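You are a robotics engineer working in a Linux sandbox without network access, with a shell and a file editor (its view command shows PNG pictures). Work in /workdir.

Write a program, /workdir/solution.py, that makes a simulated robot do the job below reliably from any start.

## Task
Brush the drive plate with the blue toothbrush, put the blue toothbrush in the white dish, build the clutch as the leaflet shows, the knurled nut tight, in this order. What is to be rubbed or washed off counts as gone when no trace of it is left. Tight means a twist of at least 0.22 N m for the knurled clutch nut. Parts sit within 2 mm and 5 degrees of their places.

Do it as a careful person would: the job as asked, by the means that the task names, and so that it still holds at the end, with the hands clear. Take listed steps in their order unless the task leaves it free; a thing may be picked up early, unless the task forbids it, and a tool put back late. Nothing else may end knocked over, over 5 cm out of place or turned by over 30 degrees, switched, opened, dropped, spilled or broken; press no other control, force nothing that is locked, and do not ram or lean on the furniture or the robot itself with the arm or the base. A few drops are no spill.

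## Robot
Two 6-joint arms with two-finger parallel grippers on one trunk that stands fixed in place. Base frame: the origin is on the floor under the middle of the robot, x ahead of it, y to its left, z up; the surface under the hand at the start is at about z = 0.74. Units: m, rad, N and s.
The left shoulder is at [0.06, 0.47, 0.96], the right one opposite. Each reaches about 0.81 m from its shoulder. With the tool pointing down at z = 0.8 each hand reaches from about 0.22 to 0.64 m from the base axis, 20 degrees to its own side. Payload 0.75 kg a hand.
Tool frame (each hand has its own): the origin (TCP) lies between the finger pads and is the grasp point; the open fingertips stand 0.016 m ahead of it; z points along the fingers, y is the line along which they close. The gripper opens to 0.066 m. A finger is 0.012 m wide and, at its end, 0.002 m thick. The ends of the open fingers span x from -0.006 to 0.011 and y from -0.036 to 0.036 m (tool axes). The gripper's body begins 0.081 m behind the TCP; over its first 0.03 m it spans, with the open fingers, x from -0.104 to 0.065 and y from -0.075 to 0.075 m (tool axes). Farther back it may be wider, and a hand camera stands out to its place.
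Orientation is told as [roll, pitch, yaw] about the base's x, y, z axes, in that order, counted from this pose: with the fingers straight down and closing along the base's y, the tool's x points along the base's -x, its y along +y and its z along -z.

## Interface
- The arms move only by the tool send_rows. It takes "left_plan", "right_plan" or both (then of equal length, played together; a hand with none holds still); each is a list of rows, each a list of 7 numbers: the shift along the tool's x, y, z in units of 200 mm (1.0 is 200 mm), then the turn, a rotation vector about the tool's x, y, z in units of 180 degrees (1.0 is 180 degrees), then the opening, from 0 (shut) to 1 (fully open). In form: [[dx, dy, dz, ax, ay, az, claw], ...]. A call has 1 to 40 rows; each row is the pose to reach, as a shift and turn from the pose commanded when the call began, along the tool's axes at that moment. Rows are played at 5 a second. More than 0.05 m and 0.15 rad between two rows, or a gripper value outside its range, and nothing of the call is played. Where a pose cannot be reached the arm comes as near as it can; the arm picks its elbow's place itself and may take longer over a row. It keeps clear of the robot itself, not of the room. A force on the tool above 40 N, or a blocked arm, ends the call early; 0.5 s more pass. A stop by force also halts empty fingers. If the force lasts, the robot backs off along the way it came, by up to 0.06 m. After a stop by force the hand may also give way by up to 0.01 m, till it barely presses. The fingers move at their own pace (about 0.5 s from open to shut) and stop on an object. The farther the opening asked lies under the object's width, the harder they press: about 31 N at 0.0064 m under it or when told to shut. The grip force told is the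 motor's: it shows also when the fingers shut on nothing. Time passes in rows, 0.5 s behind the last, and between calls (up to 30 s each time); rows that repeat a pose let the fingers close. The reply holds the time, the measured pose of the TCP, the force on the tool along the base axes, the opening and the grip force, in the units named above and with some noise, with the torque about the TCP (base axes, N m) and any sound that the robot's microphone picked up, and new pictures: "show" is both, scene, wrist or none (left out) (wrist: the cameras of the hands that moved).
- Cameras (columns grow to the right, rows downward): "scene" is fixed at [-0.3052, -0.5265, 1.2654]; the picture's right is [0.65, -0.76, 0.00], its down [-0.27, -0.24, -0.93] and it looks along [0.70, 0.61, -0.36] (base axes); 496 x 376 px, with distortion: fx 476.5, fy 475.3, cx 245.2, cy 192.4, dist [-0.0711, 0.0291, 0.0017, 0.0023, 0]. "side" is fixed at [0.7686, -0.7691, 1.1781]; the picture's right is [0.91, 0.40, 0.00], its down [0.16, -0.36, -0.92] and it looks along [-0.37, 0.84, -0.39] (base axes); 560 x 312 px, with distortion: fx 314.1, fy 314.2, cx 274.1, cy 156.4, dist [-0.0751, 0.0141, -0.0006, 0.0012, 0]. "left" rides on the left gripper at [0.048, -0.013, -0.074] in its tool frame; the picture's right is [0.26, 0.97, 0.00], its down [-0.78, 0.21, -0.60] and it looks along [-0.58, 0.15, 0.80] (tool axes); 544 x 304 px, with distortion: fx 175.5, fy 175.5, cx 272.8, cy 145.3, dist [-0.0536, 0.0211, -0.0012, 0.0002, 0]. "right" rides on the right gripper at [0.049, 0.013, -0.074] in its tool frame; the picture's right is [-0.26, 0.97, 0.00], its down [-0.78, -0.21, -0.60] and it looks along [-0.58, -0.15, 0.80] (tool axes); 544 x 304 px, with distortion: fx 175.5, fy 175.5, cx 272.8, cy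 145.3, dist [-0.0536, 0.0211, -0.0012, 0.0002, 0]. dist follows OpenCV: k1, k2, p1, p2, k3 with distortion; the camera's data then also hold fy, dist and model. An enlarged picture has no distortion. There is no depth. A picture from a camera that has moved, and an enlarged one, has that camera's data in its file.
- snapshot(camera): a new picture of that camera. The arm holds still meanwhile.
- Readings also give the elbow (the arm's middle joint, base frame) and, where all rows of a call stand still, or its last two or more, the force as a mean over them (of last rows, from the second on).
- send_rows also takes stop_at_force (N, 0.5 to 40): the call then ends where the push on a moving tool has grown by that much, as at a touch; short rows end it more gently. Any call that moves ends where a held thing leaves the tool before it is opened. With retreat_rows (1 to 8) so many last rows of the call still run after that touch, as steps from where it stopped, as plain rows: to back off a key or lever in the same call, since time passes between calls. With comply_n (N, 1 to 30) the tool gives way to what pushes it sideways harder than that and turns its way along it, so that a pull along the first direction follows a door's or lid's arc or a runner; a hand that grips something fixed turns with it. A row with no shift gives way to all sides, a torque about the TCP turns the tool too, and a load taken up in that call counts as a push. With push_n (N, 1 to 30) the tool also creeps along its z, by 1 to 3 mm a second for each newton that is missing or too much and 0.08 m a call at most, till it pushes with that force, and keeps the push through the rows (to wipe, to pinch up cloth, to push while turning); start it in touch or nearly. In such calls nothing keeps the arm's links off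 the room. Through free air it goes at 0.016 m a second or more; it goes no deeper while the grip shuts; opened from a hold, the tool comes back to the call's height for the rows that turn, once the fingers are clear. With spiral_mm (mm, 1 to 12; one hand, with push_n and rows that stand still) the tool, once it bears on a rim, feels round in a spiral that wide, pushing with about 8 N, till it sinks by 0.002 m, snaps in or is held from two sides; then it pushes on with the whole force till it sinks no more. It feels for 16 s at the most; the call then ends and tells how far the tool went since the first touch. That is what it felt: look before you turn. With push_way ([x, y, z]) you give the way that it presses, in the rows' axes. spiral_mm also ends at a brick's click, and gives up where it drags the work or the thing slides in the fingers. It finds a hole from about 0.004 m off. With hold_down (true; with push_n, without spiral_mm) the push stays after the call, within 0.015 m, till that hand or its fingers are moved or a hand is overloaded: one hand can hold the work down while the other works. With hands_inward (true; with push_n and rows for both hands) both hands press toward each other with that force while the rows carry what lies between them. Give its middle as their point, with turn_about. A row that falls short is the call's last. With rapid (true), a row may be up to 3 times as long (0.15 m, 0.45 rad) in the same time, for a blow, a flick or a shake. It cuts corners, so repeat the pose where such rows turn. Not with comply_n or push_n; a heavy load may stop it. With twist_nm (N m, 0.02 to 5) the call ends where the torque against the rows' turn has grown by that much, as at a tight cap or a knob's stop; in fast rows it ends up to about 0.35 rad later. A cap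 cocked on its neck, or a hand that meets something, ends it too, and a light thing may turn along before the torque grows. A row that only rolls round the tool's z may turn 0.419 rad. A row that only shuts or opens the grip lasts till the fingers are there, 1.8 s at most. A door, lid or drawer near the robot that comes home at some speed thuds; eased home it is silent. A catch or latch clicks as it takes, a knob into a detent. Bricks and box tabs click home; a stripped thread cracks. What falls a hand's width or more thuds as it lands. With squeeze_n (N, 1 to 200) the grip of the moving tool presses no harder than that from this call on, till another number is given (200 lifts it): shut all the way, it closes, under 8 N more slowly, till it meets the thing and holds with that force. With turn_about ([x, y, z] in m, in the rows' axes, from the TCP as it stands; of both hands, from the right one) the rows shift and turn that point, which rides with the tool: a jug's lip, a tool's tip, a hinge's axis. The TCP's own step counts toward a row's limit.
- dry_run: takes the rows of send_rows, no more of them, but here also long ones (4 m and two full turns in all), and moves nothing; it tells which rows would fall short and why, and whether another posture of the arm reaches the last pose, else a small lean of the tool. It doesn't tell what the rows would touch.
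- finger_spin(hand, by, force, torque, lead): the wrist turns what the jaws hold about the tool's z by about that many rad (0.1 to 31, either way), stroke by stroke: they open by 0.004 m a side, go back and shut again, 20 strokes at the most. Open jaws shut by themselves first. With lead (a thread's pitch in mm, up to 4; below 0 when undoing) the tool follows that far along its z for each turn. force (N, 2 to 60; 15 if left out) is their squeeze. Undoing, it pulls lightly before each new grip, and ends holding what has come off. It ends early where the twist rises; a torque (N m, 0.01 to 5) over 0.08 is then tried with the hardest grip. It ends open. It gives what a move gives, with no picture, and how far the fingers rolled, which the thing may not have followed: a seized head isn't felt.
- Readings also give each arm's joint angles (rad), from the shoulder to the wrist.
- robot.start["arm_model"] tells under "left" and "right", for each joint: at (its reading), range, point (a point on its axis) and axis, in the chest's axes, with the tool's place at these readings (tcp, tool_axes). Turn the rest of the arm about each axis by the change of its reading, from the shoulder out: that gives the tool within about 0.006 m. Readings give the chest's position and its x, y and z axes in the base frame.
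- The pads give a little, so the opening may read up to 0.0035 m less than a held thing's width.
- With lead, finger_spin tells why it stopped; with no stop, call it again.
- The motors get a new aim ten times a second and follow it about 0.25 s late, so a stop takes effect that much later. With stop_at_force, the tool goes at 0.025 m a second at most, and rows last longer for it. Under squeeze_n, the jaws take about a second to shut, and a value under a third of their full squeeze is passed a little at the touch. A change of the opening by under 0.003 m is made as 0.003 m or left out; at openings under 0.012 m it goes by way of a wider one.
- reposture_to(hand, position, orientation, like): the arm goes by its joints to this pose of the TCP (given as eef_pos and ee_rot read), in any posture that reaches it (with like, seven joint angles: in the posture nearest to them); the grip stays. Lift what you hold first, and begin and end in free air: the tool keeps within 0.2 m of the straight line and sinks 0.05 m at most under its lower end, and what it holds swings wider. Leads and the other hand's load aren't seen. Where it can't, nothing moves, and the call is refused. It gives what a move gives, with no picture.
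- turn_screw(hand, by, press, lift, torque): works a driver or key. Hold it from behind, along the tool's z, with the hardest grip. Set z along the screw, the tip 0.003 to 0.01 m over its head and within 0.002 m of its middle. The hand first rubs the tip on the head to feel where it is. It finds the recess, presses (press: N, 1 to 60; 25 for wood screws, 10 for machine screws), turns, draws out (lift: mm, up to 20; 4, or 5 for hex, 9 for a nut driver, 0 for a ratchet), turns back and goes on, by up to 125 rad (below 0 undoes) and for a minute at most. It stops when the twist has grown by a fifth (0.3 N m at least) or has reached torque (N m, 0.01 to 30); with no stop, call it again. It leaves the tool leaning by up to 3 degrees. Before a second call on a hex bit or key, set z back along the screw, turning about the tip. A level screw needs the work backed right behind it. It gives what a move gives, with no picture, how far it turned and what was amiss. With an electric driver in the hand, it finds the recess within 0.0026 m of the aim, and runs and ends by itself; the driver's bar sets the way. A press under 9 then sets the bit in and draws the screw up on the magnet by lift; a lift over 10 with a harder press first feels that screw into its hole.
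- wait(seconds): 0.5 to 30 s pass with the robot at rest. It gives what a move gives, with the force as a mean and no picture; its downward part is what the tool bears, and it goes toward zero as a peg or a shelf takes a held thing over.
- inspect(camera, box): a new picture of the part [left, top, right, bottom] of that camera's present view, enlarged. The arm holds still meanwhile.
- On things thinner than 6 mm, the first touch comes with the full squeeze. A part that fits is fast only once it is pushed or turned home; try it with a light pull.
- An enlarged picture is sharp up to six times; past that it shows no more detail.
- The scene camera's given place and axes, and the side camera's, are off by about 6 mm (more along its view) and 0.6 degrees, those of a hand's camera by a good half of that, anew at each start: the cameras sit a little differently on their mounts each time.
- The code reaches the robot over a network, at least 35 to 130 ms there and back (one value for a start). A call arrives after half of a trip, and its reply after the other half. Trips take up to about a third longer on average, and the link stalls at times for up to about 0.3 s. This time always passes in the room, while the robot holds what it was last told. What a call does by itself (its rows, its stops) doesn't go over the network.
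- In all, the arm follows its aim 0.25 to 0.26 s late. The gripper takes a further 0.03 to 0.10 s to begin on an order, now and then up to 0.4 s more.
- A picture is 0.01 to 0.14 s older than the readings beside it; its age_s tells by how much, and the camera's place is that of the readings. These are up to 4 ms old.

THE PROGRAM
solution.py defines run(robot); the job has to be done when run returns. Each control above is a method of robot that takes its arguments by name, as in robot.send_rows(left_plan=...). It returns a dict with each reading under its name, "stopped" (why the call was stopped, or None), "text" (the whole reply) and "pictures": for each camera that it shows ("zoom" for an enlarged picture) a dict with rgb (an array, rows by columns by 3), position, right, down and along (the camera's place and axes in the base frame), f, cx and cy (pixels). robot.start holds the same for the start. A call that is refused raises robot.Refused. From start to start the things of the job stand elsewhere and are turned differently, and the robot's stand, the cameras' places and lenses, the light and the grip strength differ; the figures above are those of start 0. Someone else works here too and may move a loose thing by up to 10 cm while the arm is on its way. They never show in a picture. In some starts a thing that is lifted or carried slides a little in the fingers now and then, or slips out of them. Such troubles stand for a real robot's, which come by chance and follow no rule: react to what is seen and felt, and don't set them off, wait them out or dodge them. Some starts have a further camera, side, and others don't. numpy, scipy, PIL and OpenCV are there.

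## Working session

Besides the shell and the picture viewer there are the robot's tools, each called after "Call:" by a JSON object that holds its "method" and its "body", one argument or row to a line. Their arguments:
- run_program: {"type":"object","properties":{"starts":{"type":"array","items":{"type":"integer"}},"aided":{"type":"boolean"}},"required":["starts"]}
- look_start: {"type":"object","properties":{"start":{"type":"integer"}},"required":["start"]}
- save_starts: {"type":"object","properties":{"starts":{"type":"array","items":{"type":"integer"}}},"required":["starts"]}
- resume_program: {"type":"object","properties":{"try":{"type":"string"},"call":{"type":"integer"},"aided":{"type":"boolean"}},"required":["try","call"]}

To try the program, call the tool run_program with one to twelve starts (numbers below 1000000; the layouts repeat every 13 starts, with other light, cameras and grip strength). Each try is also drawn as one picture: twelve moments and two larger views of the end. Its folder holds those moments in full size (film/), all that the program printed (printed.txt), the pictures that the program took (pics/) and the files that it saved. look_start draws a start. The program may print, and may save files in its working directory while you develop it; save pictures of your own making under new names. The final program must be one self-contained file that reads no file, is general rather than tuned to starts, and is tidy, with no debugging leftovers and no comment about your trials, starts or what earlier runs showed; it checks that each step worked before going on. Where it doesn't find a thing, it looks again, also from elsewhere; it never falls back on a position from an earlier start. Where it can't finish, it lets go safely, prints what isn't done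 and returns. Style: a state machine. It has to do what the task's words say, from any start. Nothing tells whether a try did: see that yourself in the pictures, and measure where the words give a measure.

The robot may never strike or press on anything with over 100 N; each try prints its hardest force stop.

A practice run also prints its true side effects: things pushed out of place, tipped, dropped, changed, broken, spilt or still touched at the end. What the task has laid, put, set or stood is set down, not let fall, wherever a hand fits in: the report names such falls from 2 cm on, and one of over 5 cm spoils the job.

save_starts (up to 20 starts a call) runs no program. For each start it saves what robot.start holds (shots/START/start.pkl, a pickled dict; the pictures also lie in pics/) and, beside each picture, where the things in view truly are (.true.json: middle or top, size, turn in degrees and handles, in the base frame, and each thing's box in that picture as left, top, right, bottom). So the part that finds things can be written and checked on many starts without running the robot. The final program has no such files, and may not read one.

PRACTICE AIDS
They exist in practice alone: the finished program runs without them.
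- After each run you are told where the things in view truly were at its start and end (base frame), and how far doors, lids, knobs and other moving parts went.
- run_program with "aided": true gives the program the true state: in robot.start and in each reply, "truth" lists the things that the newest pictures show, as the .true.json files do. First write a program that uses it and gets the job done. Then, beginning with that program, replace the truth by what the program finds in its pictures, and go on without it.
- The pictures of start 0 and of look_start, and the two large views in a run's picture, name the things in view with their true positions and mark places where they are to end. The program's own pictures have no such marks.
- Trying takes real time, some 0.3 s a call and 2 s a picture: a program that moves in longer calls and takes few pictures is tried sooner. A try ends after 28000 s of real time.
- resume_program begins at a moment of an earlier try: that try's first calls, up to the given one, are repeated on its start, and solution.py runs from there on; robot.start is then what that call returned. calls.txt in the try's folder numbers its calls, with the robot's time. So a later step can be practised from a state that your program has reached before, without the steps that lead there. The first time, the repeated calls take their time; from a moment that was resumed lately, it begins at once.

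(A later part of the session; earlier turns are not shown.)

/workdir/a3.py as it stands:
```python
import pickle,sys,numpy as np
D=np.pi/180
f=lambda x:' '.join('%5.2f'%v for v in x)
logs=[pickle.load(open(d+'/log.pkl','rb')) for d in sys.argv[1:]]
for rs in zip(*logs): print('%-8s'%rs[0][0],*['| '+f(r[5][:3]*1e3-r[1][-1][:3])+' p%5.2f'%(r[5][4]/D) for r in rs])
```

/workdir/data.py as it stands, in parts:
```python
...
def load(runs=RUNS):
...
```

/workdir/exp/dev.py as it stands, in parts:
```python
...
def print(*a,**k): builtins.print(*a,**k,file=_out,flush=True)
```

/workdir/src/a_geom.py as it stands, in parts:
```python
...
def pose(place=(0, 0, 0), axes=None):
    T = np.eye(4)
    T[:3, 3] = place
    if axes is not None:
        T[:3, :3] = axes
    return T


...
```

Call:
{"method": "run_program", "body": {
  "starts": [17,2,31]
}}

```text
start 17: the program ran to its end; ended at 171 s after 75 calls; force stops 0; side effects: none; picture: runs/019_start17/film.png
truly, at the start (base frame, m): blue toothbrush middle [0.382, -0.13, 0.755], turned 5.0 degrees; drive plate middle [0.346, 0.005, 0.757], turned 114.0 degrees; brush dish top [0.435, -0.24, 0.744], turned -85.0 degrees; friction disc middle [0.489, 0.343, 0.756], turned -109.0 degrees; steel disc middle [0.556, -0.021, 0.755], turned -92.0 degrees; friction disc middle [0.534, 0.527, 0.756], turned -98.0 degrees; clutch spring middle [0.331, 0.445, 0.751], turned 17.0 degrees; clutch spring middle [0.332, 0.385, 0.751], turned -80.0 degrees; clutch spring middle [0.613, 0.164, 0.751], turned -99.0 degrees; clutch spring middle [0.54, 0.062, 0.751], turned -153.0 degrees; clutch spring middle [0.554, 0.442, 0.751], turned 57.0 degrees; clutch spring middle [0.593, 0.324, 0.751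], turned -24.0 degrees; clutch spring middle [0.619, 0.099, 0.751], turned -145.0 degrees; spring cover middle [0.29, 0.178, 0.746], turned 156.0 degrees; knurled clutch nut middle [0.385, 0.309, 0.747], turned 5.0 degrees; brush rest middle [0.361, -0.131, 0.748], turned 5.0 degrees
truly, at the end (base frame, m): blue toothbrush middle [0.382, -0.13, 0.755], turned 5.0 degrees; drive plate middle [0.346, 0.005, 0.757], turned 114.0 degrees; brush dish top [0.435, -0.24, 0.744], turned -85.0 degrees; friction disc middle [0.489, 0.343, 0.756], turned -109.0 degrees; steel disc middle [0.556, -0.021, 0.755], turned -92.0 degrees; friction disc middle [0.534, 0.527, 0.756], turned -98.0 degrees; clutch spring middle [0.331, 0.445, 0.751], turned 17.0 degrees; clutch spring middle [0.332, 0.385, 0.751], turned -80.0 degrees; clutch spring middle [0.613, 0.164, 0.751], turned -99.0 degrees; clutch spring middle [0.54, 0.062, 0.751], turned -153.0 degrees; clutch spring middle [0.554, 0.442, 0.751], turned 57.0 degrees; clutch spring middle [0.593, 0.324, 0.751], turned -24.0 degrees; clutch spring middle [0.619, 0.099, 0.751], turned -145.0 degrees; spring cover middle [0.29, 0.178, 0.746], turned 156.0 degrees; knurled clutch nut middle [0.385, 0.309, 0.747], turned 5.0 degrees; wooden rest middle [0.534, 0.527, 0.747], turned -98.0 degrees

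start 2: the program ran to its end; ended at 162 s after 75 calls; force stops 0; side effects: none; picture: runs/019_start2/film.png
truly, at the start (base frame, m): blue toothbrush middle [0.462, -0.114, 0.755], turned -8.0 degrees; drive plate middle [0.371, 0.003, 0.757], turned -89.0 degrees; brush dish top [0.495, -0.28, 0.744], turned -87.0 degrees; friction disc middle [0.539, 0.347, 0.756], turned -101.0 degrees; steel disc middle [0.545, -0.008, 0.755], turned -91.0 degrees; friction disc middle [0.556, 0.535, 0.756], turned -97.0 degrees; clutch spring middle [0.316, 0.533, 0.751], turned 36.0 degrees; clutch spring middle [0.382, 0.44, 0.751], turned 0.0 degrees; clutch spring middle [0.549, 0.113, 0.751], turned -105.0 degrees; clutch spring middle [0.286, 0.372, 0.751], turned -103.0 degrees; clutch spring middle [0.434, 0.36, 0.751], turned 1.0 degrees; clutch spring middle [0.38, 0.307, 0.751], turned -161.0 degrees; clutch spring middle [0.359, 0.647, 0.751], turned -68.0 degrees; spring cover middle [0.283, 0.278, 0.746], turned -120.0 degrees; knurled clutch nut middle [0.275, 0.129, 0.747], turned 34.0 degrees; brush rest middle [0.441, -0.111, 0.748], turned -8.0 degrees
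truly, at the end (base frame, m): blue toothbrush middle [0.462, -0.114, 0.755], turned -8.0 degrees; drive plate middle [0.371, 0.003, 0.757], turned -89.0 degrees; brush dish top [0.495, -0.28, 0.744], turned -87.0 degrees; friction disc middle [0.539, 0.347, 0.756], turned -101.0 degrees; steel disc middle [0.545, -0.008, 0.755], turned -91.0 degrees; friction disc middle [0.556, 0.535, 0.756], turned -97.0 degrees; clutch spring middle [0.316, 0.533, 0.751], turned 36.0 degrees; clutch spring middle [0.382, 0.44, 0.751], turned 0.0 degrees; clutch spring middle [0.549, 0.113, 0.751], turned -105.0 degrees; clutch spring middle [0.286, 0.372, 0.751], turned -103.0 degrees; clutch spring middle [0.434, 0.36, 0.751], turned 1.0 degrees; clutch spring middle [0.38, 0.307, 0.751], turned -161.0 degrees; clutch spring middle [0.359, 0.647, 0.751], turned -68.0 degrees; spring cover middle [0.283, 0.278, 0.746], turned -120.0 degrees; knurled clutch nut middle [0.275, 0.129, 0.747], turned 34.0 degrees; wooden rest middle [0.556, 0.535, 0.747], turned -97.0 degrees

start 31: the program ran to its end; ended at 166 s after 75 calls; force stops 0; side effects: none; picture: runs/019_start31/film.png
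truly, at the start (base frame, m): blue toothbrush middle [0.417, -0.087, 0.755], turned -8.0 degrees; drive plate middle [0.409, 0.053, 0.757], turned 54.0 degrees; brush dish top [0.537, -0.224, 0.744], turned -115.0 degrees; friction disc middle [0.576, 0.418, 0.756], turned -83.0 degrees; steel disc middle [0.601, 0.053, 0.755], turned -61.0 degrees; friction disc middle [0.565, 0.552, 0.756], turned -89.0 degrees; clutch spring middle [0.381, 0.57, 0.751], turned 36.0 degrees; clutch spring middle [0.6, 0.334, 0.751], turned -110.0 degrees; clutch spring middle [0.372, 0.252, 0.751], turned -171.0 degrees; clutch spring middle [0.411, 0.519, 0.751], turned -166.0 degrees; clutch spring middle [0.504, 0.331, 0.751], turned -172.0 degrees; clutch spring middle [0.29, 0.295, 0.751], turned 82.0 degrees; spring cover middle [0.433, 0.418, 0.746], turned 174.0 degrees; knurled clutch nut middle [0.648, 0.228, 0.747], turned 174.0 degrees; brush rest middle [0.396, -0.084, 0.748], turned -7.0 degrees; white dish middle [0.537, -0.224, 0.75], turned -115.0 degrees
truly, at the end (base frame, m): blue toothbrush middle [0.417, -0.087, 0.755], turned -8.0 degrees; drive plate middle [0.409, 0.053, 0.757], turned 54.0 degrees; brush dish top [0.537, -0.224, 0.744], turned -115.0 degrees; friction disc middle [0.576, 0.418, 0.756], turned -83.0 degrees; steel disc middle [0.601, 0.053, 0.755], turned -61.0 degrees; friction disc middle [0.565, 0.552, 0.756], turned -89.0 degrees; clutch spring middle [0.381, 0.57, 0.751], turned 36.0 degrees; clutch spring middle [0.6, 0.334, 0.751], turned -110.0 degrees; clutch spring middle [0.372, 0.252, 0.751], turned -171.0 degrees; clutch spring middle [0.411, 0.519, 0.751], turned -166.0 degrees; clutch spring middle [0.504, 0.331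, 0.751], turned -172.0 degrees; clutch spring middle [0.29, 0.295, 0.751], turned 82.0 degrees; spring cover middle [0.433, 0.418, 0.746], turned 174.0 degrees; knurled clutch nut middle [0.648, 0.228, 0.747], turned 174.0 degrees; wooden rest middle [0.576, 0.418, 0.747], turned -83.0 degrees; wooden rest middle [0.565, 0.552, 0.747], turned -89.0 degrees
```

```bash
cd /workdir && python3 a3.py runs/019_start*
```

```text
back     |  2.13 -0.10  1.43 p 0.39 |  3.06 -0.80  2.11 p 0.73 |  3.59 -2.40  1.71 p 0.73
0.02x25  |  1.53 -1.49  1.08 p 0.22 |  2.66 -0.40  1.55 p 0.62 |  1.50 -2.10  0.34 p 0.39
0.02x25  |  1.53 -1.19  0.72 p 0.10 |  2.16 -1.40  1.09 p 0.50 |  1.30 -1.60  0.09 p 0.27
0.02x25  |  1.63 -0.89  0.47 p 0.10 |  1.96 -1.20  0.84 p 0.39 |  1.30 -1.20 -0.16 p 0.27
0.02x25  |  1.43 -1.19  0.42 p 0.10 |  1.96 -0.90  0.69 p 0.39 |  1.50 -0.70 -0.31 p 0.27
0.02x25  |  1.72 -1.89  0.76 p 0.10 |  2.16 -1.20  0.83 p 0.39 |  1.19 -0.40 -0.07 p 0.27
0.02x25  |  1.72 -1.59  0.51 p 0.10 |  2.15 -0.90  1.78 p 0.50 |  0.99 -0.30  0.28 p 0.27
0.02x25  |  1.62 -2.99  0.05 p-0.01 |  1.55 -0.60  1.13 p 0.27 |  1.09 -0.50  0.13 p 0.27
0.02x25  |  1.62 -2.19  0.50 p 0.10 |  1.65 -1.30  0.67 p 0.27 |  1.09 -0.70  0.28 p 0.27
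home     |  0.01 -4.90  5.32 p 0.50 | -0.95 -4.20  4.88 p 0.50 | -1.62 -3.30  4.38 p 0.50
back     |  3.22 -1.10  2.64 p 0.45 |  3.96 -1.90  3.21 p 0.67 |  1.70 -2.30  0.20 p 0.50
0.05x12  |  2.43 -1.30  1.41 p 0.22 |  2.76 -1.20  1.98 p 0.39 |  1.40 -1.90 -0.23 p 0.39
0.05x12  |  2.33 -1.40  0.99 p 0.22 |  2.86 -0.90  1.96 p 0.39 |  1.60 -1.40 -0.55 p 0.39
0.05x12  |  2.02 -1.09  0.86 p 0.10 |  2.86 -0.60  1.33 p 0.39 |  2.10 -0.80 -0.37 p 0.39
0.05x12  |  1.92 -1.30  1.34 p 0.22 |  2.75 -1.50  1.91 p 0.39 |  2.19 -0.90  0.11 p 0.50
0.05x12  |  1.72 -1.70  0.81 p 0.10 |  2.15 -1.10  1.68 p 0.39 |  1.69 -0.70  0.28 p 0.39
0.05x12  |  2.12 -1.00  1.09 p 0.22 |  2.15 -0.70  1.16 p 0.27 |  1.49 -0.50  0.06 p 0.39
0.05x12  |  2.21 -2.40  0.96 p 0.22 |  2.35 -1.00  0.53 p 0.27 |  1.69 -0.10 -0.26 p 0.39
0.05x12  |  2.41 -1.90  0.74 p 0.22 |  3.04 -1.40  2.11 p 0.50 |  1.88 -1.20  0.42 p 0.39
0.05x12  |  1.91 -1.20  1.02 p 0.22 |  2.64 -1.20  1.39 p 0.39 |  1.98 -0.60  0.19 p 0.39
0.05x12  |  2.21 -1.50  0.39 p 0.22 |  2.24 -1.50  1.16 p 0.33 |  1.38 -0.50  0.27 p 0.39
home     |  0.10 -3.20  7.62 p 0.79 |  0.13 -4.21  8.39 p 1.02 | -1.53 -3.29  6.58 p 0.85
back     |  4.63  0.40  0.65 p 0.39 |  4.67 -2.30  1.01 p 0.67 |  2.10 -0.70 -0.10 p 0.68
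0.1x6    |  2.73 -1.59 -0.09 p 0.22 |  3.37 -1.90  0.88 p 0.50 |  1.50 -0.20 -0.53 p 0.39
0.1x6    |  2.53 -1.10  1.19 p 0.27 |  3.57 -1.30  0.36 p 0.50 |  1.80 -0.60 -0.35 p 0.39
0.1x6    |  2.73 -0.60  0.67 p 0.27 |  3.36 -0.90  1.04 p 0.50 |  2.20 -0.80 -0.67 p 0.39
0.1x6    |  2.22 -1.30  0.84 p 0.27 |  3.56 -0.70  0.61 p 0.50 |  2.39 -0.50  0.51 p 0.50
0.1x6    |  2.32 -0.69  0.41 p 0.22 |  3.35 -1.40  1.49 p 0.50 |  2.59  0.00 -0.11 p 0.50
0.1x6    |  1.52 -1.89  0.19 p 0.10 |  3.15 -1.30  1.26 p 0.50 |  2.19  0.40  0.06 p 0.50
0.1x6    |  1.92 -2.29  0.36 p 0.22 |  2.35 -0.80  0.83 p 0.39 |  2.59 -0.30 -0.56 p 0.39
0.1x6    |  2.22 -1.79 -0.06 p 0.22 |  2.75 -0.40  0.61 p 0.39 |  2.98 -0.90  0.32 p 0.62
0.1x6    |  2.71 -1.50  1.32 p 0.27 |  2.75 -1.40  0.59 p 0.39 |  3.08 -0.80  0.00 p 0.50
0.1x6    |  2.81 -1.00  0.70 p 0.27 |  3.04 -1.00  1.17 p 0.50 |  3.28 -0.70 -0.12 p 0.50
home     | -2.09 -3.50  5.11 p 0.39 |  1.03 -4.31  8.59 p 1.13 | -1.23 -3.60  5.58 p 0.79
back     |  1.82 -2.10  2.23 p 0.39 |  3.97 -3.00  1.31 p 0.73 |  1.50 -0.20 -0.01 p 0.62
0.6x1    |  1.13 -1.50  1.60 p 0.27 |  3.76 -2.50  1.18 p 0.73 |  1.20  0.30 -0.43 p 0.50
0.6x1    |  1.53 -0.99  1.18 p 0.27 |  3.56 -1.70  1.26 p 0.62 |  1.60  0.40 -0.45 p 0.62
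0.6x1    |  1.92 -1.10  1.76 p 0.39 |  3.96 -1.50  1.14 p 0.62 |  2.09 -0.30  0.53 p 0.73
0.6x1    |  2.31 -1.40  2.34 p 0.39 |  2.56 -1.20  0.91 p 0.50 |  2.39  0.30  0.01 p 0.62
0.6x1    |  2.71 -0.80  1.92 p 0.39 |  2.96 -1.60  0.48 p 0.50 |  2.39 -0.40 -0.01 p 0.62
0.6x1    |  3.01 -1.10  1.29 p 0.39 |  3.15 -1.30  0.96 p 0.62 |  2.79  0.00 -0.43 p 0.62
0.6x1    |  2.41 -1.80  0.97 p 0.27 |  3.35 -1.00  0.74 p 0.62 |  2.28 -0.10  0.64 p 0.73
0.6x1    |  2.51 -0.90  1.24 p 0.27 |  3.55 -1.40  0.52 p 0.50 |  2.58 -0.90  0.62 p 0.73
0.6x1    |  3.20 -1.90  1.72 p 0.39 |  3.85 -0.80  0.99 p 0.62 |  1.98 -0.80  0.49 p 0.62
0.6x1    |  1.61 -1.40  0.29 p 0.16 |  3.04 -1.10  0.97 p 0.50 |  2.38 -0.60  0.07 p 0.62
0.6x1    |  2.30 -0.70  1.07 p 0.27 |  2.94 -0.60  0.94 p 0.50 |  2.68 -1.30 -0.05 p 0.62
0.6x1    |  2.30 -1.00  0.55 p 0.16 |  2.84 -1.40  0.92 p 0.50 |  3.08 -0.80 -0.57 p 0.62
0.6x1    |  1.70 -1.10  0.42 p 0.16 |  2.53 -0.80  0.89 p 0.50 |  2.48 -0.30 -0.49 p 0.50
0.6x1    |  1.50 -1.10 -0.11 p 0.10 |  2.93 -1.20  0.57 p 0.50 |  2.18 -1.00 -0.62 p 0.50
home     | -0.41 -4.90  7.91 p 0.90 |  0.73 -3.11  8.19 p 1.19 | -0.53 -2.89  6.89 p 1.08
back     |  1.64 -3.89 -0.77 p 0.39 |  3.37 -1.30  0.41 p 0.67 |  3.01 -2.20 -1.90 p 0.68
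2x1      |  2.62 -1.80  1.02 p 0.39 |  2.86 -0.70  0.39 p 0.62 |  3.00 -0.90 -0.91 p 0.56
2x1      |  2.62 -2.40  0.61 p 0.33 |  2.36 -0.90 -0.32 p 0.50 |  2.69 -1.20 -0.92 p 0.56
2x1      |  2.41 -3.10  0.09 p 0.33 |  3.15 -1.00 -0.13 p 0.50 |  3.38 -0.20 -0.22 p 0.67
2x1      |  2.80 -1.40  0.98 p 0.39 |  3.33 -0.40  0.76 p 0.56 |  2.88 -0.80 -0.23 p 0.67
2x1      |  2.69 -1.70  0.67 p 0.33 |  3.92 -1.80  1.04 p 0.73 |  3.17 -0.40 -0.24 p 0.67
2x1      |  3.58 -0.90  0.46 p 0.33 |  3.32 -1.50  0.23 p 0.50 |  2.66  0.00  0.35 p 0.67
2x1      |  2.98 -1.20 -0.05 p 0.33 |  2.31 -1.90  0.91 p 0.50 |  2.36 -0.20 -0.36 p 0.50
2x1      |  2.37 -1.50  0.03 p 0.22 |  2.90 -0.80  1.00 p 0.50 |  3.55 -0.20 -0.36 p 0.62
2x1      |  2.27 -1.00 -1.28 p 0.10 |  2.49 -1.70  0.48 p 0.39 |  3.55  0.51 -0.27 p 0.62
2x1      |  3.56 -0.40 -0.79 p 0.33 |  2.88 -1.80  0.57 p 0.39 |  3.04  0.01 -0.18 p 0.62
home     |  1.70 -1.90  6.93 p 1.02 | -0.46 -2.50  7.09 p 1.02 | -1.23 -1.80  6.18 p 1.02
back     |  1.84 -1.79 -1.47 p 0.22 |  5.86 -2.00  2.02 p 0.73 |  2.90 -1.30  0.40 p 0.73
0.6x3    |  3.04 -2.29 -1.24 p 0.39 |  3.16 -0.80  1.03 p 0.33 |  2.69 -0.20  0.53 p 0.67
0.6x3    |  4.12 -0.60 -0.40 p 0.33 |  2.75 -1.30  1.46 p 0.39 |  3.39 -0.50 -0.43 p 0.62
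0.6x3    |  3.31 -1.20  0.52 p 0.33 |  2.25 -0.90  0.49 p 0.22 |  3.18 -1.50  0.20 p 0.62
0.6x3    |  2.70 -0.60  0.55 p 0.33 |  2.54 -0.80  0.72 p 0.33 |  3.58 -0.90 -0.46 p 0.62
0.6x3    |  2.89 -0.80  0.98 p 0.39 |  2.63 -0.80  0.54 p 0.33 |  2.68 -1.00 -0.94 p 0.39
0.6x3    |  1.79 -0.30  1.10 p 0.33 |  1.22 -0.60  1.27 p 0.33 |  1.97 -1.00 -0.31 p 0.45
0.6x3    |  1.98  0.10  0.93 p 0.33 |  2.32 -1.00  0.20 p 0.33 |  2.26 -0.50 -0.17 p 0.45
0.6x3    |  3.17 -0.50  0.86 p 0.39 |  3.10 -1.40  1.23 p 0.39 |  2.76 -0.30 -0.34 p 0.45
home     |  1.19 -4.21  9.52 p 1.13 | -0.07 -4.11  8.49 p 1.02 | -0.84 -3.29  7.28 p 1.08
```

```bash
cd /workdir
ls runs/004_start0/pics runs/005_start8/pics runs/007_start2/pics | head -90 | tr '\n' ' '; python3 - <<'E'
import json,glob
d=json.load(open(sorted(glob.glob('/workdir/shots/0/pics/*.true.json'))[0]))
for t in (d if isinstance(d,list) else d['things']):
    if 'spring' not in t['name']: print(t)
E
```

```text
runs/004_start0/pics: 000_left.json 000_left.png 000_right.json 000_right.png 000_scene.json 000_scene.png 000_side.json 000_side.png 004_scene.json 004_scene.png 005_zoom.json 005_zoom.png 006_zoom.json 006_zoom.png 007_zoom.json 007_zoom.png 008_zoom.json 008_zoom.png 009_zoom.json 009_zoom.png 010_side.json 010_side.png 011_zoom.json 011_zoom.png 012_zoom.json 012_zoom.png 013_zoom.json 013_zoom.png 014_zoom.json 014_zoom.png 015_zoom.json 015_zoom.png  runs/005_start8/pics: 000_left.json 000_left.png 000_right.json 000_right.png 000_scene.json 000_scene.png 000_side.json 000_side.png 005_zoom.json 005_zoom.png 006_zoom.json 006_zoom.png 007_zoom.json 007_zoom.png 008_zoom.json 008_zoom.png 009_zoom.json 009_zoom.png 010_zoom.json 010_zoom.png 013_zoom.json 013_zoom.png 014_zoom.json 014_zoom.png 019_zoom.json 019_zoom.png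 020_zoom.json 020_zoom.png 025_zoom.json 025_zoom.png 026_zoom.json 026_zoom.png  runs/007_start2/pics: 000_left.json 000_left.png 000_right.json 000_right.png 000_scene.json 000_scene.png 000_side.json 000_side.png 006_zoom.json 006_zoom.png 007_zoom.json 007_zoom.png 009_zoom.json 009_zoom.png 010_zoom.json 010_zoom.png 013_zoom.json 013_zoom.png 014_zoom.json 014_zoom.png 016_zoom.json {'name': 'blue toothbrush', 'centre': [0.425, -0.091, 0.755], 'size': [0.19, 0.016, 0.015], 'yaw': -1.0, 'tilt': 177, 'foot_top_z': [0.744, 0.766], 'box': [70, -20, 113, 78]}
{'name': 'drive plate', 'centre': [0.376, 0.01, 0.757], 'size': [0.123, 0.123, 0.034], 'yaw': 92.0, 'tilt': 0, 'foot_top_z': [0.74, 0.774], 'box': [111, -17, 172, 54]}
{'name': 'brush dish', 'top': [0.516, -0.233, 0.744], 'size': [0.094, 0.234], 'yaw': -61.0}
{'name': 'friction disc', 'centre': [0.624, 0.383, 0.756], 'size': [0.109, 0.109, 0.004], 'yaw': -93.0, 'tilt': 0, 'foot_top_z': [0.754, 0.758], 'box': [260, 136, 294, 164]}
{'name': 'steel disc', 'centre': [0.602, 0.032, 0.755], 'size': [0.1, 0.1, 0.002], 'yaw': -97.0, 'tilt': 0, 'foot_top_z': [0.754, 0.756]}
{'name': 'friction disc', 'centre': [0.5, 0.594, 0.756], 'size': [0.109, 0.109, 0.004], 'yaw': -87.0, 'tilt': 0, 'foot_top_z': [0.754, 0.758], 'box': [350, 116, 378, 134]}
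{'name': 'knurled clutch nut', 'centre': [0.382, 0.213, 0.747], 'size': [0.036, 0.036, 0.014], 'yaw': 6.0, 'tilt': 0, 'foot_top_z': [0.74, 0.754], 'box': [225, 42, 242, 60]}
{'name': 'brush rest', 'centre': [0.404, -0.091, 0.748], 'size': [0.097, 0.04, 0.016], 'yaw': 0.0, 'tilt': 0, 'foot_top_z': [0.74, 0.756], 'box': [71, -11, 114, 51]}
```

```bash
cd /workdir; ls; ls src exp runs; wc -l src/*.py exp/*.py
```

```text
a1.py
a2.py
a3.py
a4.py
base0.py
bundle.py
data.py
devshapes.py
exp
fit1.pkl
fit2.pkl
fit3.pkl
fit4.pkl
fit5.pkl
lay.py
lib.py
mk.py
mont.py
ortho.py
out.txt
p1.py
p2.py
p3.py
pics
pred.pkl
runs
shots
solution.py
src
start0
t1.py
t2.py
t3.py
t4.py
v
exp:
dev.py
e1.py
e2.py
e3.py
e4.py
e5.py
rig.py

runs:
002_start10
003_start10
004_start0
004_start1
004_start11
004_start12
004_start2
004_start3
004_start4
004_start5
004_start6
004_start7
004_start8
004_start9
005_start8
006_start2
007_start2
008_start10
008_start2
009_start2
010_start2
011_start2
012_start0
012_start10
012_start20
013_start2
014_start2
015_start2
016_start17
016_start2
017_start17
018_start17
019_start17
019_start2
019_start31

src:
a_geom.py
b_kin.py
c_shape.py
d_parts.py
e_view.py
f_hand.py
g_arm.py
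h_map.py
   83 src/a_geom.py
   50 src/b_kin.py
   79 src/c_shape.py
  121 src/d_parts.py
  149 src/e_view.py
   39 src/f_hand.py
  217 src/g_arm.py
  105 src/h_map.py
   15 exp/dev.py
   34 exp/e1.py
   62 exp/e2.py
   36 exp/e3.py
   93 exp/e4.py
   22 exp/e5.py
   80 exp/rig.py
 1185 total
```

```bash
cd /workdir; cat src/a_geom.py src/b_kin.py src/c_shape.py src/d_parts.py
```

```text
import cv2
import numpy as np
from scipy.spatial.transform import Rotation

MM = 1e-3
DEG = np.pi / 180
UP = np.array([0.0, 0.0, 1.0])
FINGERS_DOWN = np.diag([-1.0, 1.0, -1.0])


# ----------------------------------------------------------------------------- poses

def rot(vector):
    return cv2.Rodrigues(np.asarray(vector, float))[0]


def rotvec(matrix):
    return Rotation.from_matrix(matrix[:3, :3]).as_rotvec()


def pose(place=(0, 0, 0), axes=None):
    T = np.eye(4)
    T[:3, 3] = place
    if axes is not None:
        T[:3, :3] = axes
    return T


def flat(x, y, z, yaw=0.0):
    return pose((x, y, z), rot(UP * yaw))


def inv(T):
    return pose(-T[:3, :3].T @ T[:3, 3], T[:3, :3].T)


def move(T, points):
    return np.asarray(points) @ T[:3, :3].T + T[:3, 3]


def shifted(T, shift):
    return pose(T[:3, 3] + shift, T[:3, :3])


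def nudge(step):
    """The pose that shifts by step[:3] and turns by step[3:]."""
    return pose(step[:3], rot(step[3:]))


def step_of(T):
    return np.r_[T[:3, 3], rotvec(T)]


def carry(T):
    """The matrix that takes a small step from the frame T to the frame that T is given in."""
    R = T[:3, :3]
    return np.block([[R, np.cross(T[:3, 3], R.T).T], [np.zeros((3, 3)), R]])


def yaw_of(T):
    return np.arctan2(T[1, 0], T[0, 0])


def tilt_of(T):
    return np.arccos(np.clip(abs(T[2, 2]), 0, 1))


def wrap(angle, period=2 * np.pi):
    return (angle + period / 2) % period - period / 2


def unit(v):
    return v / np.maximum(np.linalg.norm(v, axis=-1, keepdims=True), 1e-12)


def polar(radius, angle, z=0.0):
    radius, angle, z = np.broadcast_arrays(radius, angle, z)
    return np.stack([radius * np.cos(angle), radius * np.sin(angle), z], -1)


def length(v):
    return float(np.linalg.norm(v))


# ----------------------------------------------------------------------------- kinematics

class Chain:
    """The joints of one arm, from the model that the robot gives of itself."""

    JOINTS = [0, 1, 3, 4, 5, 6]

    def __init__(self, model, chest):
        at = np.array(model["at"])[self.JOINTS]
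        self.limits = np.array(model["range"])[self.JOINTS]
        self.axes = unit(np.array(model["axis"])[self.JOINTS])
        self.points = np.array(model["point"])[self.JOINTS] + chest
        self.tool = pose(np.array(model["tcp"]) + chest,
                         Rotation.from_matrix(np.array(model["tool_axes"]).T).as_matrix())
        self.tool, self.points, self.axes = self.forward(-at)
        self.shoulder = self.points[1]
        self.upper = self.points[2] - self.shoulder
        self.fore = length(self.points[4] - self.points[2])
        self.hand = length(self.tool[:3, 3] - self.points[4])

    def forward(self, q):
        """The tool's pose, and a point on and the axis of each joint."""
        T, points, axes = np.eye(4), [], []
        for angle, point, axis in zip(q, self.points, self.axes):
            points.append(move(T, point))
            axes.append(T[:3, :3] @ axis)
            R = rot(axis * angle)
            T = T @ pose(point - R @ point, R)
        return T @ self.tool, np.array(points), np.array(axes)

    def stretch(self, T):
        """The wrist's distance from the shoulder."""
        return length(T[:3, 3] - self.hand * T[:3, 2] - self.shoulder)

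    def inverse(self, T):
        """The joint angles for a pose, with the elbow up and the wrist bent down."""
        w = T[:3, 3] - self.hand * T[:3, 2] - self.shoulder
        a, b, d = length(self.upper), self.fore, length(w)
        bend = np.arccos(np.clip((d * d - a * a - b * b) / (2 * a * b), -1, 1))
        lean = np.arctan2(self.upper[0], self.upper[2])
        aim = np.arctan2(np.hypot(w[0], w[1]), w[2])
        swing = np.arctan2(w[1], w[0])
        pitch = aim - np.arctan2(b * np.sin(bend), a + b * np.cos(bend)) - lean
        forearm = rot(UP * swing) @ rot([0, pitch + bend + lean, 0])
        M = forearm.T @ T[:3, :3] @ self.tool[:3, :3].T
        q = np.array([swing, pitch, bend + lean, np.arctan2(M[1, 2], M[0, 2]),
                      np.arccos(np.clip(M[2, 2], -1, 1)), np.arctan2(M[2, 1], -M[2, 0])])
        return q * np.sign(self.axes[np.arange(6), [2, 1, 1, 2, 1, 2]])


# ----------------------------------------------------------------------------- shapes

class Shape:
    """The edges and the solid bulk of a part. It is built in mm and used in m."""

    def __init__(self, period=0.0):
        self.period = period            # turn after which it looks the same; 0 if round
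        self.rows = np.zeros((0, 11))   # point, tangent, side it is seen from, weight, plain side
        self.walls = []                 # radius, bottom, top: outlines that follow the eye
        self.solids = []                # bore, radius, bottom, top

    def add(self, points, tangents, side=(0, 0, 0), weight=1.0, plain=0):
        points = np.asarray(points, float) * MM
        columns = [np.broadcast_to(c, points.shape) for c in (points, tangents, side)]
        columns.append(np.tile([weight, plain], (len(points), 1)))
        self.rows = np.r_[self.rows, np.hstack(columns)]

    def ring(self, radius, z, count, side=0, centre=(0, 0, 0), gaps=None, weight=1.0, plain=0):
        """A circle. side: +1 if seen only from outside, -1 if only from across its middle.
        gaps: (number, first angle, width) of the stretches left out.
        plain: +1 if the picture is plain just outside of it, -1 if just inside."""
        angle = (np.arange(count) + 0.5) * 2 * np.pi / count
        if gaps:
            angle = angle[np.abs(wrap(angle - gaps[1], 2 * np.pi / gaps[0])) * radius > gaps[2] / 2]
        self.add(polar(radius, angle, z) + centre, polar(1, angle + np.pi / 2),
                 side * polar(1, angle), weight, plain)

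    def line(self, start, end, count, side=(0, 0, 0), turns=(0.0,), weight=1.0, plain=0):
        start, end = np.array(start, float), np.array(end, float)
        points = start + np.outer((np.arange(count) + 0.5) / count, end - start)
        for turn in turns:
            R = rot(UP * turn)
            self.add(points @ R.T, R @ unit(end - start), R @ np.array(side, float), weight, plain)

    def body(self, bore, radius, bottom, top, wall=0):
        self.solids.append(np.array([bore, radius, bottom, top]) * MM)
        if wall:
            self.walls.append((radius * MM, bottom * MM, top * MM, wall))

    def edges(self, eye):
        """The edges' points, tangents, weights (0 where hidden from the eye) and plain sides."""
        rows = [self.rows]
        for radius, bottom, top, count in self.walls:
            across = np.arccos(min(1.0, radius / max(length(eye[:2]), 1e-6)))
            steep = across < 0.3
            for sign in (-1, 1):
                z = bottom + (top - bottom) * (np.arange(count) + 0.5) / count
                wall = np.zeros((count, 11))
                wall[:, :3] = polar(radius, np.arctan2(eye[1], eye[0]) + sign * across, z)
                wall[:, 5], wall[:, 9] = 1.0, 0.0 if steep else 1.0
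                rows.append(wall)
        rows = np.vstack(rows)
        points = rows[:, :3]
        shown = (np.sum((eye - points) * rows[:, 6:9], 1) >= 0) & ~self.hides(points, eye)
        return points, rows[:, 3:6], rows[:, 9] * shown, rows[:, 10]

    def hides(self, points, eye, grown=-0.25 * MM):
        """Whether the bulk stands between each point and the eye."""
        ray = eye - points
        ray[:, 2] = np.where(np.abs(ray[:, 2]) < 1e-9, 1e-9, ray[:, 2])
        nearest = -np.sum(points[:, :2] * ray[:, :2], 1) / (np.sum(ray[:, :2] ** 2, 1) + 1e-12)
        hidden = np.zeros(len(points), bool)

        def radius_at(t):
            return np.linalg.norm(points[:, :2] + t[:, None] * ray[:, :2], axis=1)

        for bore, radius, bottom, top in self.solids:
            a = (bottom - grown - points[:, 2]) / ray[:, 2]
            b = (top + grown - points[:, 2]) / ray[:, 2]
            enter, leave = np.maximum(np.minimum(a, b), 0), np.minimum(np.maximum(a, b), 1)
            hidden |= ((enter < leave) & (radius_at(np.clip(nearest, enter, leave)) < radius + grown)
                       & (np.maximum(radius_at(enter), radius_at(leave)) > bore - grown))
        return hidden


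def spokes(count, first=0.0):
    return first + np.arange(count) * 2 * np.pi / count


# ----------------------------------------------------------------------------- the parts

TABLE = 0.74
REST = 14 * MM                  # height of the wooden rests under the discs
KEY = -np.pi / 2                # where the jig's key points


HOLES = polar(38.04, spokes(7, -4.0 * DEG)) * MM        # the spring holes, from the keyway on


def jig_shape():
    s, sides, notches = Shape(2 * np.pi), spokes(4), spokes(6, KEY)
    s.line((69.15, -65, 10.2), (69.15, 65, 10.2), 24, (-1, 0, 0), sides)
    s.line((69.15, -65, 0), (69.15, 65, 0), 24, (1, 0, 0), sides)
    for side in sides:
        s.ring(5.25, 14.9, 12, -1, polar(83.35, side + np.pi / 4))
    s.ring(51.3, 45.8, 120, -1)
    s.ring(51.3, 40.2, 120, 1)
    s.ring(29.55, 54.65, 90, -1, gaps=(6, KEY, 9.2))
    s.ring(29.55, 45.8, 90, 1, gaps=(6, KEY, 9.2))
    s.line((25.4, -3, 54.65), (25.4, 3, 54.65), 3, (-1, 0, 0), notches)
    for sign in (1, -1):
        s.line((25.9, 4.1 * sign, 53.65), (28.9, 4.1 * sign, 53.65), 2, (0, sign, 0), notches)
        s.line((29.25, 4.1 * sign, 46.8), (29.25, 4.1 * sign, 52.6), 3, (1, 0, 0), notches)
        s.line((1.6 * sign, -10, 55.6), (1.6 * sign, -10, 66), 4)
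    s.ring(7.85, 54.65, 20, 1)
    s.ring(4.95, 102.5, 20)
    s.body(0, 23.2, 10, 40.2)
    s.body(0, 51.3, 40.2, 45.8)
    s.body(0, 29.1, 45.8, 54.65)
    s.body(0, 7.85, 54.65, 88.5, 10)
    s.body(0, 5.85, 88.5, 102.5, 4)
    return s


def friction_shape():
    s, tabs = Shape(np.pi / 4), spokes(8)
    s.ring(49.45, 3.45, 128)
    s.ring(30.8, 3.45, 96)
    s.line((54.45, -5, 2.6), (54.45, 5, 2.6), 4, (-1, 0, 0), tabs)
    for sign in (1, -1):
        s.line((50.5, 5.95 * sign, 2.6), (54, 5.95 * sign, 2.6), 2, (0, -sign, 0), tabs)
    s.body(30.8, 49.45, 0, 3.45)
    return s


def steel_shape():
    s, teeth = Shape(np.pi / 3), spokes(6)
    s.ring(50, 2.05, 128)
    s.ring(50, 0.5, 128, 1)
    s.ring(30.35, 2.05, 96, gaps=(6, 0, 8.2))
    s.ring(30.35, 0.5, 96, -1, gaps=(6, 0, 8.2))
    s.line((26.65, -2.6, 2.05), (26.65, 2.6, 2.05), 3, turns=teeth)
    for sign in (1, -1):
        s.line((27.1, 3.1 * sign, 2.05), (29.6, 3.1 * sign, 2.05), 2, (0, -sign, 0), teeth)
    s.body(30.35, 50, 0.5, 2.05)
    return s


def plate_shape():
    s, tabs = Shape(2 * np.pi), spokes(8, 16.3 * DEG)
    s.ring(56.85, 6.15, 128, gaps=(8, tabs[0], 17), plain=1)
    s.line((61.2, -5.9, 6.95), (61.2, 5.9, 6.95), 4, (-1, 0, 0), tabs)
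    s.line((55.2, -5.9, 6.95), (55.2, 5.9, 6.95), 4, turns=tabs, plain=1)
    for sign in (1, -1):
        s.line((56.2, 6.9 * sign, 6.95), (60.7, 6.9 * sign, 6.95), 3, (0, -sign, 0), tabs)
    for hole in HOLES:
        s.ring(6.2, 6.15, 20, 0, hole / MM, plain=-1)
    s.ring(2.45, 6.15, 12, 0, polar(49.8, 176.3 * DEG), plain=-1)
    s.ring(9.8, 34.25, 30, gaps=(1, 0, 7), plain=-1)
    s.body(9.8, 13.5, 6.15, 34.25)
    s.body(9.8, 56.85, 3, 6.15)
    return s


def cover_shape():
    s = Shape()
    s.ring(46.55, 3.0, 128, -1)
    s.ring(46.55, 0.85, 128, 1)
    s.ring(20.6, 12.8, 64)
    s.ring(20.6, 3.0, 64, 1)
    s.ring(14.2, 12.8, 48)
    s.body(14.2, 46.55, 0.85, 3.0)
    s.body(14.2, 20.6, 3.0, 12.8, 3)
    return s


def nut_shape():
    s = Shape()
    s.ring(17.5, 14.5, 80, weight=0.5)
    s.ring(17.5, 0.5, 80, 1, weight=0.5)
    s.ring(6.2, 14.5, 40)
    s.body(6.2, 17.5, 0.5, 14.5, 6)
    return s


def spring_shape():
    s = Shape()
    s.ring(5.72, 22.1, 40, -1)
    s.ring(5.72, 0.5, 40, 1)
    s.ring(3.85, 22.1, 30)
    s.body(3.85, 5.76, 0.5, 22.1, 12)
    return s


class Kind:
    """A sort of part: its shape, and the upright cylinder that holds it."""

    def __init__(self, name, shape, radius, height):
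        self.name, self.shape, self.radius, self.height = name, shape, radius * MM, height * MM


JIG = Kind("jig", jig_shape(), 99, 104)
FRICTION = Kind("friction disc", friction_shape(), 55, 4)
STEEL = Kind("steel disc", steel_shape(), 50, 2)
PLATE = Kind("drive plate", plate_shape(), 62, 34)
COVER = Kind("spring cover", cover_shape(), 47, 13)
NUT = Kind("knurled nut", nut_shape(), 18, 14)
SPRING = Kind("spring", spring_shape(), 6, 22)
```

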